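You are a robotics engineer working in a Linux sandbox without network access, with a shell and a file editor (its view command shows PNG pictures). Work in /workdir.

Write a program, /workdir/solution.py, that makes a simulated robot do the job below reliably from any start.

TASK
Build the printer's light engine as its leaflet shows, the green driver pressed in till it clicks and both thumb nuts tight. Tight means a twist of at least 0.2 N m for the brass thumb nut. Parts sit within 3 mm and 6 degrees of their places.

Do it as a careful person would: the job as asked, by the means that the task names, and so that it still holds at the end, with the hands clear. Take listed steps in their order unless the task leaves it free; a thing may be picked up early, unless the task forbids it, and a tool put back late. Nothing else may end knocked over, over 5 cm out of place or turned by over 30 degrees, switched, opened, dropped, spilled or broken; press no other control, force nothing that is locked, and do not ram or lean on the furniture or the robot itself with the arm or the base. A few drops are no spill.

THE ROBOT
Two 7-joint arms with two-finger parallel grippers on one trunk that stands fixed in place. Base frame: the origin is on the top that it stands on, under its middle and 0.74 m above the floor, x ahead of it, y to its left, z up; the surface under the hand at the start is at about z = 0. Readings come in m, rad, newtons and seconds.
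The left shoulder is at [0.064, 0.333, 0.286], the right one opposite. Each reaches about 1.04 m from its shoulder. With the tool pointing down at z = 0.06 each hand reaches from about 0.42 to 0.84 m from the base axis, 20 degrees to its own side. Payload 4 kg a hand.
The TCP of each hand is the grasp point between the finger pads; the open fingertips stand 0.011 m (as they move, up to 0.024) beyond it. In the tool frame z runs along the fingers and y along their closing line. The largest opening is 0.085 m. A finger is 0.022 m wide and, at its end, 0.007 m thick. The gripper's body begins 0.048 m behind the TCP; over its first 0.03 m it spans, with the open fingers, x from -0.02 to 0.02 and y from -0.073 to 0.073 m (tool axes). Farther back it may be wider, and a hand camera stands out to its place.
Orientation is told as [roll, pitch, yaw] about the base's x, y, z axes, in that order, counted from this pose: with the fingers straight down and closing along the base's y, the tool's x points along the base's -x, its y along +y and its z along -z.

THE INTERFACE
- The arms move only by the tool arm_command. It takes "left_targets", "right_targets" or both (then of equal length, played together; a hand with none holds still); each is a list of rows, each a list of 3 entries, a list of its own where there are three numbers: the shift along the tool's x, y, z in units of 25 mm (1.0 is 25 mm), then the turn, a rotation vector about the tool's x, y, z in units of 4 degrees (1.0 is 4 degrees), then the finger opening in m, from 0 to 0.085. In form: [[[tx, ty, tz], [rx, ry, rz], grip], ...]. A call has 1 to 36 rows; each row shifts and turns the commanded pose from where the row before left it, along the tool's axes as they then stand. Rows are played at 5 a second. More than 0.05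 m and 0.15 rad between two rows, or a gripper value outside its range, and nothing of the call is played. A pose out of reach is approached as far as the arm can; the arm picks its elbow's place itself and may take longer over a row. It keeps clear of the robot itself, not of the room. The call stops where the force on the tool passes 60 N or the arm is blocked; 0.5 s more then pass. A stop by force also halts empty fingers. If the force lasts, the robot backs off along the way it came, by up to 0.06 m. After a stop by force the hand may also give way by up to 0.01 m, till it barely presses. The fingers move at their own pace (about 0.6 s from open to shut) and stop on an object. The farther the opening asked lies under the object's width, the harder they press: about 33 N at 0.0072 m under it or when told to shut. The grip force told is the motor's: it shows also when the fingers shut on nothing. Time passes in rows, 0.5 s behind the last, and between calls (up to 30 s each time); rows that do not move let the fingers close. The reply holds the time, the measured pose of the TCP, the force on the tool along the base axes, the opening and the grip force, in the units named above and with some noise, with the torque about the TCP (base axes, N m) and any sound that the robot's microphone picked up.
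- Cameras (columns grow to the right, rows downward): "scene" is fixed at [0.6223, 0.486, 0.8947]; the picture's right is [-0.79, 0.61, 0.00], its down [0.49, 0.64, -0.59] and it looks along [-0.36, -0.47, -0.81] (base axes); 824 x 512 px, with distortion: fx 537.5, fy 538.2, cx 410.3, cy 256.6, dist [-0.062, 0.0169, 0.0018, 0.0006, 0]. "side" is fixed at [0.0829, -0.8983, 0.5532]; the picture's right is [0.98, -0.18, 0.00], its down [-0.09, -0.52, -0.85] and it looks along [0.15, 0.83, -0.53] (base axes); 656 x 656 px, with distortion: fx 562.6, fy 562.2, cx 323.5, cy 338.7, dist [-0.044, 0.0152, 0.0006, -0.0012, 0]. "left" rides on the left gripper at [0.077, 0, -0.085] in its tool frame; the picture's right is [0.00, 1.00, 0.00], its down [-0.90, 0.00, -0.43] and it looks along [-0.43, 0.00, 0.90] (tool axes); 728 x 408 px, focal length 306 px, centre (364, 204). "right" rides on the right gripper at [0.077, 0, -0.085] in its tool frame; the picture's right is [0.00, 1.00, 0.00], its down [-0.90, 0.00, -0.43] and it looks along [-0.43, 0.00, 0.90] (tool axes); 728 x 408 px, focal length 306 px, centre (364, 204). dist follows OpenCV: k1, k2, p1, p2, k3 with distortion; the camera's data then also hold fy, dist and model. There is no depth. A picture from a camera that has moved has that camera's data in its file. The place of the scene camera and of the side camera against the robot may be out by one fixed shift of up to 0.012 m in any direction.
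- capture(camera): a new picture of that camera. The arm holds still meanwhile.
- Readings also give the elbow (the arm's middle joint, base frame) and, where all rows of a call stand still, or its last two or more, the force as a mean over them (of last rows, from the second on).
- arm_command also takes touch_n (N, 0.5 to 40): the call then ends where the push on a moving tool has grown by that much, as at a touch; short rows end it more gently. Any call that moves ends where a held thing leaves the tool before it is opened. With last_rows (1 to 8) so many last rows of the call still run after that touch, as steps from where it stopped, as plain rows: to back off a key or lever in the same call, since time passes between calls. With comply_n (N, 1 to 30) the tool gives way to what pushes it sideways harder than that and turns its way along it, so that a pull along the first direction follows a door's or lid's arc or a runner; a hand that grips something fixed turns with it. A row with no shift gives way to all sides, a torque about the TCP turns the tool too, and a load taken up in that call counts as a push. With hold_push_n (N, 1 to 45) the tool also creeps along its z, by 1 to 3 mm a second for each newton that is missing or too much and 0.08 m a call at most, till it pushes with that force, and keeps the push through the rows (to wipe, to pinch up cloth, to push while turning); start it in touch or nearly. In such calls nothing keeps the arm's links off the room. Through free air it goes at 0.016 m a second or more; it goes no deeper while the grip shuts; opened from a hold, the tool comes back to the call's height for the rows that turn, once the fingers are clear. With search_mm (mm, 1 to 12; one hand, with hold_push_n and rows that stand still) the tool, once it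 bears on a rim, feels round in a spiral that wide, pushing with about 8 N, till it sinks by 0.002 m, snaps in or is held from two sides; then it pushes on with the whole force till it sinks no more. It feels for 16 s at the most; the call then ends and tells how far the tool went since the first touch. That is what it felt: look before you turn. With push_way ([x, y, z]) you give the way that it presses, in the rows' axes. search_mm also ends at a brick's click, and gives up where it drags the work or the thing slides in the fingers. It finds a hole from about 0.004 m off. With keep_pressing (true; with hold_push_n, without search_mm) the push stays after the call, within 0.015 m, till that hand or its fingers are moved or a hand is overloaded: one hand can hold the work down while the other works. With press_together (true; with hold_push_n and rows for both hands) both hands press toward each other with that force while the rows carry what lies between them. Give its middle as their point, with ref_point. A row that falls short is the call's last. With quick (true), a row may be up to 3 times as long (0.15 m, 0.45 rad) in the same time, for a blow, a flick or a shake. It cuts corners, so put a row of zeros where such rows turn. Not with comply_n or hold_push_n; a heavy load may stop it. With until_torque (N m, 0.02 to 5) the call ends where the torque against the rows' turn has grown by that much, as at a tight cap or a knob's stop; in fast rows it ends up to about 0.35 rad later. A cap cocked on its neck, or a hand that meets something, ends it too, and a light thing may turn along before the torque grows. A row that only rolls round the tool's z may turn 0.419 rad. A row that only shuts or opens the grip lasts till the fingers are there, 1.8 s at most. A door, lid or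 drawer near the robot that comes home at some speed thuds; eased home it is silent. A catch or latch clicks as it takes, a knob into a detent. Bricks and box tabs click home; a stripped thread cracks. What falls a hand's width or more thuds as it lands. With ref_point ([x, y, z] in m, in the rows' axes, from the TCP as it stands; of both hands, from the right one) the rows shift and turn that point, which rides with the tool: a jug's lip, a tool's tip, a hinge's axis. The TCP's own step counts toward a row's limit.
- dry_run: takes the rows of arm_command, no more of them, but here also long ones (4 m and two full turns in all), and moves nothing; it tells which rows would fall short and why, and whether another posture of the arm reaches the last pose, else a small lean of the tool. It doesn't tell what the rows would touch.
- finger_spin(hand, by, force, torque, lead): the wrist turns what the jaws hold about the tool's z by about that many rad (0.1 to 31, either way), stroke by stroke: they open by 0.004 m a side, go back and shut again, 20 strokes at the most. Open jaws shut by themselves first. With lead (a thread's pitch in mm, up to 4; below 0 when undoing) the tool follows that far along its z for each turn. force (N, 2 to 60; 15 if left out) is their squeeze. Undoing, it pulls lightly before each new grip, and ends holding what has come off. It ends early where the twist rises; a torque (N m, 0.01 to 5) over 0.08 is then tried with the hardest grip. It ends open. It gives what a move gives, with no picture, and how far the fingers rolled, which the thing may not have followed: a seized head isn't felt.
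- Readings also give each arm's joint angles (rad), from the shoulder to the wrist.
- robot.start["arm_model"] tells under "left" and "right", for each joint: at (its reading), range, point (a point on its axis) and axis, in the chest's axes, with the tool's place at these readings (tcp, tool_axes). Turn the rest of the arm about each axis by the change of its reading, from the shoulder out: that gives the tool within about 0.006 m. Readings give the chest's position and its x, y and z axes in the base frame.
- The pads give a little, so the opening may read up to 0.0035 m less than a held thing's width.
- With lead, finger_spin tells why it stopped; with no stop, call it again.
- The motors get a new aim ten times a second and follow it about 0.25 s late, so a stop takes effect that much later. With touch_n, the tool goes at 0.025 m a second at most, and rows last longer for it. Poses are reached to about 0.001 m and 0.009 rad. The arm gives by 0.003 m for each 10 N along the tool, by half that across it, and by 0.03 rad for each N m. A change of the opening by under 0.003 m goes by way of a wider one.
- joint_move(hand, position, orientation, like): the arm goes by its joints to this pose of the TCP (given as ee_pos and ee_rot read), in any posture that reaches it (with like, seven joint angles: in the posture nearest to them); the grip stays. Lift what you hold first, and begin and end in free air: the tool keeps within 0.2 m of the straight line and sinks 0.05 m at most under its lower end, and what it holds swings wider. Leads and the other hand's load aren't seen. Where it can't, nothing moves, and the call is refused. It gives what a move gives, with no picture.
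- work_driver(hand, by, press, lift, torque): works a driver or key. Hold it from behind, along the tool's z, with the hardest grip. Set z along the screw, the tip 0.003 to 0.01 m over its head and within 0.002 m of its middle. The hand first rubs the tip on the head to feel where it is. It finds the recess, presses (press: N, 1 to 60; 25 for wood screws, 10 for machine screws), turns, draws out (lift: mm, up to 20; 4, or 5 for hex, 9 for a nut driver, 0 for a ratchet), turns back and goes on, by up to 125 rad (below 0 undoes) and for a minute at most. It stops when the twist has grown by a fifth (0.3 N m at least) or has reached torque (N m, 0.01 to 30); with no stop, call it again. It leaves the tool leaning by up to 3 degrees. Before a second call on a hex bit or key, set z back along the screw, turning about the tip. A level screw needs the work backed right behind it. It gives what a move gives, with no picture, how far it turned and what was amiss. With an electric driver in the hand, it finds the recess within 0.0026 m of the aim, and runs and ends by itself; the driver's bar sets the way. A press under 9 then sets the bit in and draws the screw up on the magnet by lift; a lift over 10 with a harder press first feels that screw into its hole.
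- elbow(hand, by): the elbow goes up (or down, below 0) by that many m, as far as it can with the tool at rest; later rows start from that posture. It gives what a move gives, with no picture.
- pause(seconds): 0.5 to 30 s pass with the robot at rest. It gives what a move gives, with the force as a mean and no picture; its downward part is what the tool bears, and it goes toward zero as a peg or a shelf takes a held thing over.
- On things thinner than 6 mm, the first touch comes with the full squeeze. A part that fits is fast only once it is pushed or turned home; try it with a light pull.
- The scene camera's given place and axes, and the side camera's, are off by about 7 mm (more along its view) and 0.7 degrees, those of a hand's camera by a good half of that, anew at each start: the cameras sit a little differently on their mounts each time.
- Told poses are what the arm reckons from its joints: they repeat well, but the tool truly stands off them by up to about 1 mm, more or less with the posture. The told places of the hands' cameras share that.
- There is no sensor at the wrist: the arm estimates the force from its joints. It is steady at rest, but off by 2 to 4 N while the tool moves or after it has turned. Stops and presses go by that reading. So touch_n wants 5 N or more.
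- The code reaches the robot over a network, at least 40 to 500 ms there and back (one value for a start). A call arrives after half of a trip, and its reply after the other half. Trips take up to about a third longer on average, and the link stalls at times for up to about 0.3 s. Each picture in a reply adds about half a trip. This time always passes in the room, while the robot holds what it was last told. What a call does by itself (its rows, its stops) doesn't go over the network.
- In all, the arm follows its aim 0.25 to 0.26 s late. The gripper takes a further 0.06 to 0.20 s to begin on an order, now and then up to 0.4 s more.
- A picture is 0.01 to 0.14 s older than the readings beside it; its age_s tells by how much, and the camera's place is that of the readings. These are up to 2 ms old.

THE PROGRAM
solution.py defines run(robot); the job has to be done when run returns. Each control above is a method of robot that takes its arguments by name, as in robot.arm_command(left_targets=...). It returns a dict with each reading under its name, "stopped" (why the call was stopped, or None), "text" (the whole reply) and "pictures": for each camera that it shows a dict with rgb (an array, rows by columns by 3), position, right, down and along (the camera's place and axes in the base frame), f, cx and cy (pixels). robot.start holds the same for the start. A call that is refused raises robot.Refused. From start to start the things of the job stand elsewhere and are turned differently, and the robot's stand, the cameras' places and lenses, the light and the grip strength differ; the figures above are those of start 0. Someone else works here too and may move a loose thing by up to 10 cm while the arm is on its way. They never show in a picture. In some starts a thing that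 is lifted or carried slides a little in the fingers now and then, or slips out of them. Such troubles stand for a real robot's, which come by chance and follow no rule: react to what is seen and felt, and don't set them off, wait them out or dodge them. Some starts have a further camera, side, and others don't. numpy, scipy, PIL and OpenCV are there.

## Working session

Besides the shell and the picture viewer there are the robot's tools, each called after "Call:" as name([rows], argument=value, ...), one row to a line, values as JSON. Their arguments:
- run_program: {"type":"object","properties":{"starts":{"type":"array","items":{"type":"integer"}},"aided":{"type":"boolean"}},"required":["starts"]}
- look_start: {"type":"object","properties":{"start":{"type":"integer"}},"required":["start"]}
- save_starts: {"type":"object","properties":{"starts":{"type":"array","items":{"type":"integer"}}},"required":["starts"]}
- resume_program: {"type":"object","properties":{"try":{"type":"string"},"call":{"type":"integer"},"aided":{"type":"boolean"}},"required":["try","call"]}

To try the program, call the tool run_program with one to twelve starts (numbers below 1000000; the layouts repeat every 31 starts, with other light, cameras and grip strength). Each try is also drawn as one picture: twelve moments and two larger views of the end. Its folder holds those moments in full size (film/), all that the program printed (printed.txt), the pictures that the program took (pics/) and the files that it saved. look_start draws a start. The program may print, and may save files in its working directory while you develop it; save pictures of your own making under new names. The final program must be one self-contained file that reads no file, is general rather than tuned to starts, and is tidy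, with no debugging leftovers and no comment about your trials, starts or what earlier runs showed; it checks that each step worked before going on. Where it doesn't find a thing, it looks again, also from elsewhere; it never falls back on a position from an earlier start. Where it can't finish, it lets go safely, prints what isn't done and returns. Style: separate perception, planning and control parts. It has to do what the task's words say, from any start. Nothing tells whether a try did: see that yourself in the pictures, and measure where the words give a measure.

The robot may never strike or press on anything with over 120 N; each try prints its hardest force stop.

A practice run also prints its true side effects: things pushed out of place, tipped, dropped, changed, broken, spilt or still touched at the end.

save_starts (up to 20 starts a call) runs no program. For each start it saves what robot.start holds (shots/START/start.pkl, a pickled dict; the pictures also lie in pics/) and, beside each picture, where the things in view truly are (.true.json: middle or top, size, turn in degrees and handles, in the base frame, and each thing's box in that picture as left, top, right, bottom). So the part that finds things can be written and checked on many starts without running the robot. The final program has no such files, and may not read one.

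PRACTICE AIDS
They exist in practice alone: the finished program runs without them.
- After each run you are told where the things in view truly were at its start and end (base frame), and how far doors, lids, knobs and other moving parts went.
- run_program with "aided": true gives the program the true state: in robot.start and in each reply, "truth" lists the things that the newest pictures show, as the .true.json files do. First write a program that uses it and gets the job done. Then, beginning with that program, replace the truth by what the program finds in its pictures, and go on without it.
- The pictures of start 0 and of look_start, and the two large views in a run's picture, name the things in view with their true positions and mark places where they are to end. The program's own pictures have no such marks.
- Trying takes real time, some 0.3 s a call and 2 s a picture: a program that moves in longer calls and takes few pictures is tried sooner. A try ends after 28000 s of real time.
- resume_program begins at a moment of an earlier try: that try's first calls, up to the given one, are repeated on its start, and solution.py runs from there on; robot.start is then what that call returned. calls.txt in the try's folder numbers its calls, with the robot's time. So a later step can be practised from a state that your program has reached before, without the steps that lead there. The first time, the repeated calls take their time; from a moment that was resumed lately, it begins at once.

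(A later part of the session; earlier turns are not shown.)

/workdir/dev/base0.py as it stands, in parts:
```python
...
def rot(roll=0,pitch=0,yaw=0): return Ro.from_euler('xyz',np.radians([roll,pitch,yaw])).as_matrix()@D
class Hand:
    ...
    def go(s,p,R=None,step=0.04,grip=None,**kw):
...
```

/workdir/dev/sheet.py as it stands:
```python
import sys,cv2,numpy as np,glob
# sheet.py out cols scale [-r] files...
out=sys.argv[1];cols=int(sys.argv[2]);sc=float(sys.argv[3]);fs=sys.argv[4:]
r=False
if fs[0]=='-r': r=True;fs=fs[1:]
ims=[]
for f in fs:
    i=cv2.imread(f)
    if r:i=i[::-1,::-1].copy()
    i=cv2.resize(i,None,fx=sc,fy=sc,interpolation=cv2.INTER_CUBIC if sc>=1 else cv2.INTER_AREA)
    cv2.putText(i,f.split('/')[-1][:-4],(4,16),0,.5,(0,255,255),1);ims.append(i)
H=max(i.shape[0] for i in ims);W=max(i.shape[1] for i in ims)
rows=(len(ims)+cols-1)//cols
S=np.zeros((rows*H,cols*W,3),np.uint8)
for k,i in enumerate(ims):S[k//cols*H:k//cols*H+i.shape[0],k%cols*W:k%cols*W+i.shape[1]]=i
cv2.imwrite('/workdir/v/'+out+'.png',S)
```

View /workdir/v/a.png

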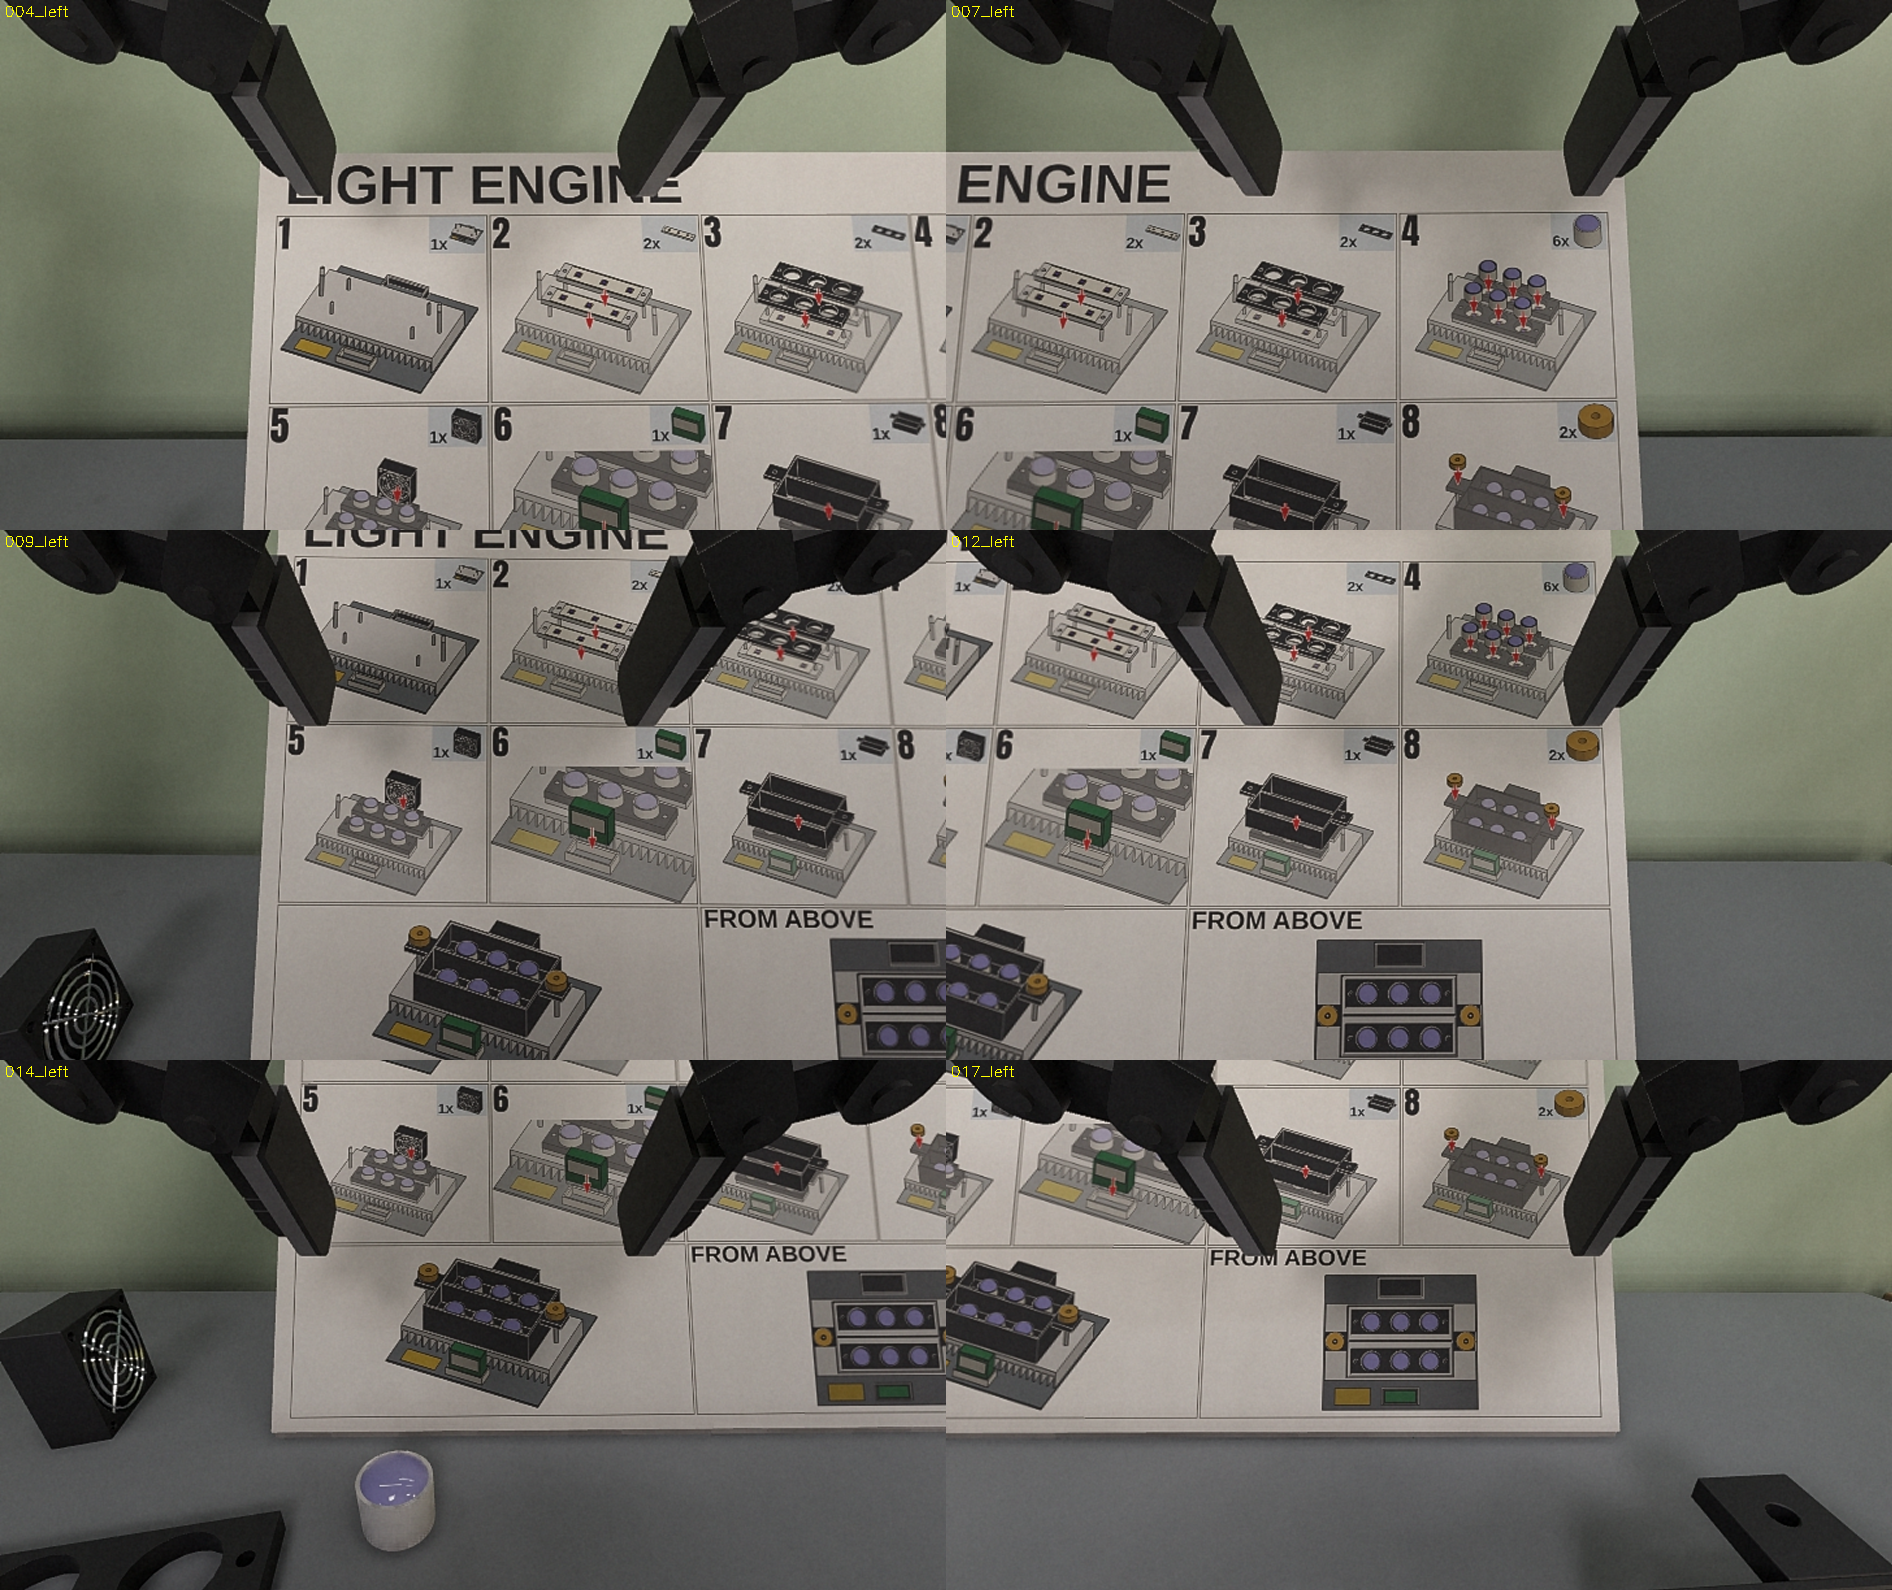

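View /workdir/v/b.png

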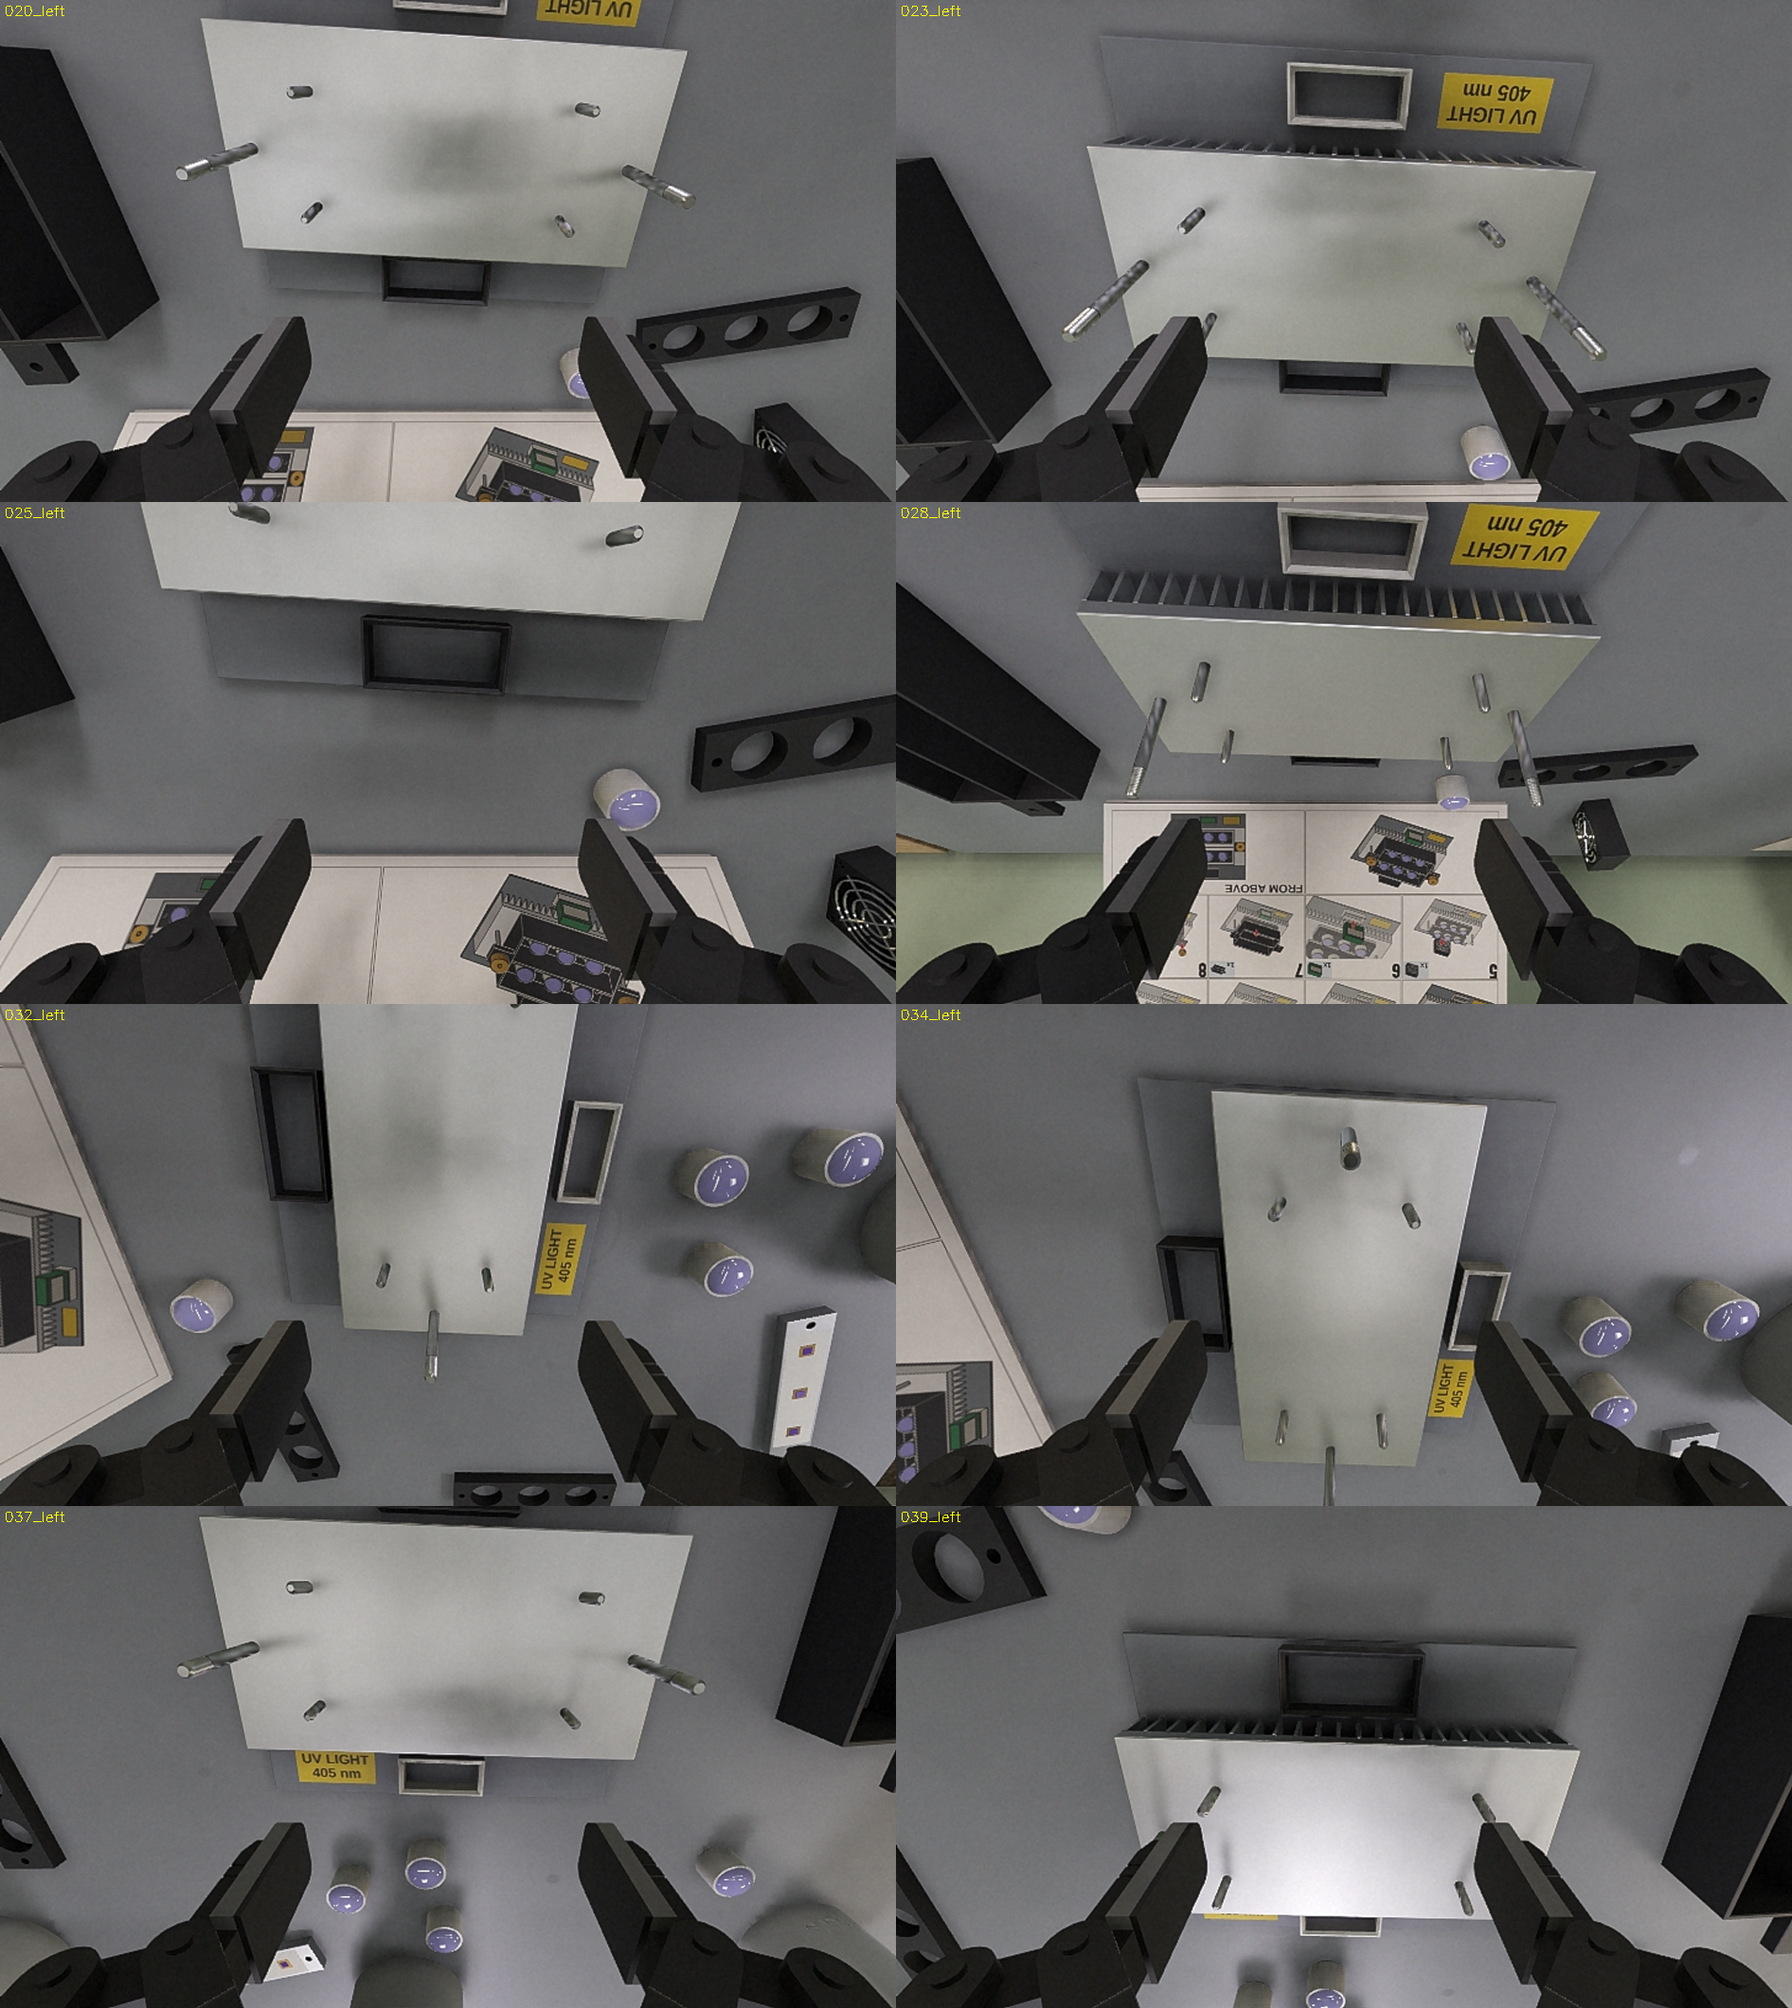

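```bash
cd /workdir; cat dev/base0.py > solution.py; cat >> solution.py <<'E'
def run(robot):
    L=Hand(robot,'left');Rr=Hand(robot,'right')
    shots=[]
    def cap(c='left'):
        r=robot.capture(camera=c);shots.append(r);return r
    def look(H,xy,yaw,z,back=0.03,pitch=0):
        a=np.radians(yaw)
        H.go([xy[0]+back*np.cos(a),xy[1]+back*np.sin(a),z],rot(0,pitch,yaw));cap(H.n)
    L.go([0.50,0.04,0.22],rot(0,-40,0))
    L.go([0.572,0.04,0.172],rot(0,-40,0));cap()
    L.go([0.50,0.04,0.22],rot(0,-40,0))
    L.go([0.40,0.2,0.22],rot())
    # driver
    for yaw in(-115,-25,65,155):
        look(L,(0.316,0.321),yaw,0.075,back=-0.005)
    # lamp bar
    for yaw in(123,33):
        look(L,(0.30,0.45) if yaw==33 else (0.26,0.425),yaw,0.06,back=0.02)
    L.go([0.36,0.3,0.12],rot(0,0,0))
    look(L,(0.434,0.171),11,0.05,back=0.02)
    look(L,(0.434,0.171),11,0.1,back=0.02)
    look(L,(0.542,0.234),108,0.09,back=-0.01)
    look(L,(0.53,0.26),18,0.12,back=-0.01)
    look(L,(0.542,0.234),-72,0.09,back=-0.02)
    L.go([0.36,0.3,0.25],rot(0,0,0))
    Rr.go([0.35,-0.35,0.2],rot())
    for yaw in(-86,4,94):
        look(Rr,(0.342,-0.293),yaw,0.10,back=0.02)
    look(Rr,(0.342,-0.36),94,0.08,back=-0.02,pitch=-30)
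    Rr.go([0.32,-0.45,0.12],rot(0,0,90))
    look(Rr,(0.284,-0.497),90,0.03,back=0.015)
    look(Rr,(0.284,-0.497),0,0.035,back=0.03)
    Rr.go([0.38,-0.45,0.1],rot(0,0,0))
    look(Rr,(0.423,-0.431),0,0.045,back=0.0)
    Rr.go([0.38,-0.45,0.2],rot(0,0,0))
    # the pole
    Rr.go([0.22,-0.15,0.2],rot(0,0,140));cap('right')
    Rr.go([0.25,-0.02,0.25],rot(0,-30,175));cap('right')
    pickle.dump(shots,open('shots.pkl','wb'))
    print(shots[-1]['truth'])
    print(robot.dry_run(right_targets=[[[0,0,0],[0,0,10],0.08],[[-8,0,0],[0,0,0],0.08],[[-8,0,0],[0,0,0],0.08]]))
E
```

```text
(no output)
```

Call:
run_program(starts=[0], aided=true)

```text
start 0: the program ran to its end; ended at 88 s after 52 calls; force stops 0; side effects: none; picture: runs/004_start0/film.png
truly, at the start (base frame, m): heat sink middle [0.312, -0.04, 0.044], turned -93.0 degrees; lamp bar middle [0.26, 0.425, 0.005], turned 33.0 degrees; lens holder middle [0.232, 0.263, 0.005], turned 179.0 degrees; domed lens middle [0.096, -0.035, 0.015], turned -98.0 degrees; domed lens middle [0.162, -0.024, 0.015], turned -165.0 degrees; domed lens middle [0.151, -0.239, 0.015], turned -21.0 degrees; lamp bar middle [0.042, 0.141, 0.005], turned -75.0 degrees; lens holder middle [0.434, 0.171, 0.005], turned -79.0 degrees; domed lens middle [0.469, 0.062, 0.015], turned 165.0 degrees; domed lens middle [0.14, 0.034, 0.015], turned 91.0 degrees; domed lens middle [0.423, -0.431, 0.015], turned 99.0 degrees; cooling fan middle [0.542, 0.234, 0.03], turned 18.0 degrees; light hood middle [0.342, -0.293, 0.023], turned -176.0 degrees; driver module middle [0.316, 0.321, 0.021], turned -25.0 degrees; brass thumb nut middle [0.259, -0.39, 0.008], turned 71.0 degrees; brass thumb nut middle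 [0.284, -0.497, 0.008], turned -103.0 degrees
truly, at the end (base frame, m): heat sink middle [0.312, -0.04, 0.044], turned -93.0 degrees; lamp bar middle [0.26, 0.425, 0.005], turned 33.0 degrees; lens holder middle [0.232, 0.263, 0.005], turned 179.0 degrees; domed lens middle [0.096, -0.035, 0.015], turned -98.0 degrees; domed lens middle [0.162, -0.024, 0.015], turned -165.0 degrees; domed lens middle [0.151, -0.239, 0.015], turned -21.0 degrees; lamp bar middle [0.042, 0.141, 0.005], turned -75.0 degrees; lens holder middle [0.434, 0.171, 0.005], turned -79.0 degrees; domed lens middle [0.469, 0.062, 0.015], turned 165.0 degrees; domed lens middle [0.14, 0.034, 0.015], turned 91.0 degrees; domed lens middle [0.423, -0.431, 0.015], turned 99.0 degrees; cooling fan middle [0.542, 0.234, 0.03], turned 18.0 degrees; light hood middle [0.342, -0.293, 0.023], turned -176.0 degrees; driver module middle [0.316, 0.321, 0.021], turned -25.0 degrees; brass thumb nut middle [0.259, -0.39, 0.008], turned 71.0 degrees; brass thumb nut middle [0.284, -0.497, 0.008], turned -103.0 degrees
 thumb nut', 'centre': [0.284, -0.497, 0.008], 'size': [0.027, 0.027, 0.015], 'yaw': -103.0, 'tilt': 0, 'foot_top_z': [0.0, 0.015]}]
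{'stopped': None, 'text': 'every row is in reach', 'every row is in reach': '', 'truth': [{'name': 'heat sink', 'centre': [0.312, -0.04, 0.044], 'size': [0.22, 0.194, 0.088], 'yaw': -93.0, 'tilt': 0, 'foot_top_z': [0.0, 0.088]}, {'name': 'lamp bar', 'centre': [0.26, 0.425, 0.005], 'size': [0.142, 0.032, 0.009], 'yaw': 33.0, 'tilt': 0, 'foot_top_z': [0.0, 0.009]}, {'name': 'lens holder', 'centre': [0.232, 0.263, 0.005], 'size': [0.142, 0.036, 0.01], 'yaw': 179.0, 'tilt': 0, 'foot_top_z': [0.0, 0.01]}, {'name': 'domed lens', 'centre': [0.096, -0.035, 0.015], 'size': [0.028, 0.028, 0.029], 'yaw': -98.0, 'tilt': 0, 'foot_top_z': [0.0, 0.029]}, {'name': 'domed lens', 'centre': [0.162, -0.024, 0.015], 'size': [0.028, 0.028, 0.029], 'yaw': -165.0, 'tilt': 0, 'foot_top_z': [0.0, 0.029]}, {'name': 'domed lens', 'centre': [0.151, -0.239, 0.015], 'size': [0.028, 0.028, 0.029], 'yaw': -21.0, 'tilt': 0, 'foot_top_z': [0.0, 0.029]}, {'name': 'lamp bar', 'centre': [0.042, 0.141, 0.005], 'size': [0.142, 0.032, 0.009], 'yaw': -75.0, 'tilt': 0, 'foot_top_z': [0.0, 0.009]}, {'name': 'lens holder', 'centre': [0.434, 0.171, 0.005], 'size': [0.142, 0.036, 0.01], 'yaw': -79.0, 'tilt': 0, 'foot_top_z': [0.0, 0.01]}, {'name': 'domed lens', 'centre': [0.469, 0.062, 0.015], 'size': [0.028, 0.028, 0.029], 'yaw': 165.0, 'tilt': 0, 'foot_top_z': [0.0, 0.029]}, {'name': 'domed lens', 'centre': [0.14, 0.034, 0.015], 'size': [0.028, 0.028, 0.029], 'yaw': 91.0, 'tilt': 0, 'foot_top_z': [0.0, 0.029]}, {'name': 'domed lens', 'centre': [0.423, -0.431, 0.015], 'size': [0.028, 0.028, 0.029], 'yaw': 99.0, 'tilt': 0, 'foot_top_z': [0.0, 0.029]}, {'name': 'cooling fan', 'centre': [0.542, 0.234, 0.03], 'size': [0.06, 0.025, 0.06], 'yaw': 18.0, 'tilt': 0, 'foot_top_z': [0.0, 0.06]}, {'name': 'light hood', 'centre':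 [0.342, -0.293, 0.023], 'size': [0.216, 0.104, 0.045], 'yaw': -176.0, 'tilt': 0, 'foot_top_z': [0.0, 0.045]}, {'name': 'driver module', 'centre': [0.316, 0.321, 0.021], 'size': [0.046, 0.018, 0.042], 'yaw': -25.0, 'tilt': 0, 'foot_top_z': [0.0, 0.042]}, {'name': 'brass thumb nut', 'centre': [0.259, -0.39, 0.008], 'size': [0.027, 0.027, 0.015], 'yaw': 71.0, 'tilt': 0, 'foot_top_z': [0.0, 0.015]}, {'name': 'brass thumb nut', 'centre': [0.284, -0.497, 0.008], 'size': [0.027, 0.027, 0.015], 'yaw': -103.0, 'tilt': 0, 'foot_top_z': [0.0, 0.015]}], 'pictures': {}}
```

```bash
cd /workdir; grep " go " runs/004_start0/printed.txt | cut -c1-230; P=runs/004_start0/pics; F=($(ls $P/*.png | grep -v /000_)); python3 dev/sheet.py a 2 1.25 -r ${F[@]:0:6}; python3 dev/sheet.py b 2 1.25 ${F[@]:6:6};  python3 dev/sheet.py c 2 1.1 ${F[@]:12:10}
```

```text
left go [0.5  0.04 0.22] -> [0.4999 0.0395 0.2202] [0.002, -0.695, -0.005] None [] 2.0 [1.178, 0.382, 0.4, 1.984, 0.878, 0.463, 1.573] [-1.5, 1.2, -0.2] 0.0852
left go [0.572 0.04  0.172] -> [0.5718 0.0403 0.1712] [0.002, -0.702, 0.007] None [] 3.4 [1.035, 0.571, 0.414, 1.881, 0.909, 0.304, 1.573] [-0.8, 0.0, 0.0] 0.0852
left go [0.5  0.04 0.22] -> [0.4997 0.04   0.2211] [-0.005, -0.7, 0.0] None [] 5.6 [1.166, 0.377, 0.386, 1.99, 0.906, 0.463, 1.543] [-1.3, 0.4, -0.8] 0.0852
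left go [0.4  0.2  0.22] -> [0.4006 0.1995 0.2206] [-0.003, -0.004, -0.002] None [] 7.8 [0.077, 0.253, -0.351, 1.885, 0.098, 1.018, 2.676] [0.1, 1.4, 0.9] 0.0852
left go [0.3181 0.3255 0.075 ] -> [0.3275 0.3103 0.0944] [0.0, 0.002, -1.747] None [] 11.8 [-0.59, 1.66, -2.169, 2.351, 1.189, 2.053, 3.06] [0.4, -2.1, -0.5] 0.0852
left go [0.3115 0.3231 0.075 ] -> [0.3109 0.3228 0.0752] [0.004, 0.009, -0.429] None [] 15.2 [-0.796, 1.388, -1.829, 2.414, 1.25, 1.606, 1.922] [1.2, -0.7, 0.7] 0.0852
left go [0.3139 0.3165 0.075 ] -> [0.3143 0.3165 0.075 ] [-0.005, 0.002, 1.133] None [] 18.9 [-0.838, 1.164, -1.641, 2.41, 1.246, 1.314, 0.463] [-0.1, 2.3, -0.1] 0.0852
left go [0.3205 0.3189 0.075 ] -> [0.32   0.3188 0.0748] [0.002, -0.004, 2.707] None [] 22.6 [-0.845, 0.941, -1.429, 2.388, 1.185, 1.038, -0.955] [0.0, 2.9, 0.6] 0.0852
left go [0.2491 0.4418 0.06  ] -> [0.2498 0.4419 0.0599] [0.0, 0.01, 2.138] None [] 25.1 [-1.421, 1.136, -1.59, 2.529, 1.297, 1.22, -0.059] [-0.2, 1.5, 1.4] 0.0852
left go [0.3168 0.4609 0.06  ] -> [0.3166 0.4618 0.0599] [0.01, -0.002, 0.581] None [] 29.0 [-1.306, 1.339, -1.677, 2.321, 1.332, 1.499, 1.541] [0.3, -0.9, 0.6] 0.0852
left go [0.36 0.3  0.12] -> [0.3595 0.2996 0.1207] [0.004, -0.003, -0.002] None [] 31.4 [-0.768, 1.21, -1.791, 2.217, 1.157, 1.525, 1.665] [0.5, 0.5, -0.4] 0.0852
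left go [0.4536 0.1748 0.05  ] -> [0.4542 0.1747 0.0519] [-0.007, 0.0, 0.192] None [] 34.0 [-0.374, 1.323, -1.518, 1.895, 1.351, 1.436, 1.447] [0.3, 0.1, -0.8] 0.0852
left go [0.4536 0.1748 0.1   ] -> [0.4536 0.1746 0.0976] [-0.002, 0.007, 0.192] None [] 36.5 [-0.379, 1.251, -1.587, 1.852, 1.251, 1.496, 1.485] [-0.2, 0.5, -0.3] 0.0852
left go [0.5451 0.2245 0.09  ] -> [0.5457 0.2246 0.0911] [-0.003, -0.002, 1.887] None [] 40.5 [-0.426, 1.148, -1.342, 1.604, 1.148, 1.349, 0.173] [0.2, 0.2, 0.9] 0.0852
left go [0.5205 0.2569 0.12  ] -> [0.5194 0.2566 0.1199] [0.0, 0.0, 0.309] None [] 44.4 [-0.543, 1.241, -1.595, 1.691, 1.241, 1.555, 1.682] [0.5, 0.5, -0.8] 0.0852
left go [0.5358 0.253  0.09  ] -> [0.5351 0.2542 0.0916] [0.002, -0.002, -1.131] None [] 48.5 [-0.449, 1.606, -1.953, 1.665, 1.571, 1.953, 3.063] [0.6, -1.9, -1.6] 0.0852
left go [0.36 0.3  0.25] -> [0.3594 0.2996 0.2511] [0.002, -0.005, 0.002] None [] 51.7 [-0.848, 0.988, -2.009, 1.977, 0.869, 1.679, 1.838] [0.7, 1.7, -1.1] 0.0852
right go [ 0.35 -0.35  0.2 ] -> [ 0.3496 -0.3495  0.2001] [0.0, 0.0, 0.0] None [] 53.7 [0.51, 0.106, 0.642, 2.152, -0.08, 0.908, -2.962] [-0.1, -0.6, -1.0] 0.0852
right go [ 0.3434 -0.313   0.1   ] -> [ 0.3441 -0.3144  0.1   ] [0.005, -0.009, -1.499] None [] 57.1 [0.869, 1.532, 2.171, 2.347, -1.103, 1.948, -3.06] [-3.9, -3.6, 1.4] 0.0852
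right go [ 0.362  -0.2916  0.1   ] -> [ 0.3612 -0.291   0.1004] [0.012, 0.007, 0.07] None [] 60.9 [1.037, 1.237, 1.864, 2.283, -1.126, 1.576, -1.778] [-1.6, -0.2, -2.0] 0.0852
right go [ 0.3406 -0.273   0.1   ] -> [ 0.3409 -0.2732  0.0991] [-0.002, 0.0, 1.637] None [] 64.7 [1.176, 0.997, 1.698, 2.344, -1.065, 1.262, -0.379] [2.5, 0.9, 0.0] 0.0852
right go [ 0.3434 -0.38    0.08  ] -> [ 0.3433 -0.3802  0.0806] [0.004, -0.524, 1.644] None [] 67.0 [0.168, 0.929, 1.211, 2.169, -1.023, 1.473, 0.206] [1.7, 0.7, -0.5] 0.0852
right go [ 0.32 -0.45  0.12] -> [ 0.3197 -0.4495  0.1198] [-0.004, -0.002, 1.564] None [] 69.2 [0.585, 0.838, 1.653, 2.318, -0.949, 1.15, 0.051] [1.9, 1.7, -1.0] 0.0852
right go [ 0.284 -0.482  0.03 ] -> [ 0.2836 -0.4827  0.0299] [0.007, 0.005, 1.573] None [] 70.8 [0.262, 0.979, 1.354, 2.454, -1.306, 0.988, 0.476] [2.0, 3.3, -0.3] 0.0852
right go [ 0.314 -0.497  0.035] -> [ 0.3148 -0.4968  0.0354] [0.0, -0.005, -0.003] None [] 74.5 [0.295, 1.115, 1.485, 2.351, -1.295, 1.201, -1.161] [-1.0, -0.3, -0.9] 0.0852
right go [ 0.38 -0.45  0.1 ] -> [ 0.3793 -0.4498  0.0999] [-0.002, -0.005, -0.002] None [] 76.5 [0.559, 1.044, 1.634, 2.183, -1.101, 1.321, -1.56] [-1.2, -1.9, -1.7] 0.0852
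right go [ 0.423 -0.431  0.045] -> [ 0.4231 -0.4301  0.045 ] [0.0, 0.007, 0.009] None [] 77.9 [0.567, 1.182, 1.496, 2.105, -1.257, 1.316, -1.653] [-0.2, -0.5, -0.7] 0.0852
right go [ 0.38 -0.45  0.2 ] -> [ 0.3783 -0.4503  0.2001] [0.0, -0.005, -0.002] None [] 80.3 [0.644, 0.897, 1.838, 2.033, -0.864, 1.477, -1.695] [0.2, 0.2, -2.7] 0.0852
right go [ 0.22 -0.15  0.2 ] -> [ 0.2213 -0.1497  0.2001] [0.004, -0.002, 2.443] None [] 84.7 [2.124, 0.688, 2.007, 2.279, -0.644, 1.271, -0.487] [3.2, 2.2, -1.3] 0.0852
right go [ 0.25 -0.02  0.25] -> [ 0.2499 -0.0212  0.2503] [-0.002, -0.522, 3.056] None [] 87.4 [1.426, 0.654, 1.187, 1.66, -0.735, 1.78, -0.19] [3.2, 1.8, -2.4] 0.0852
```

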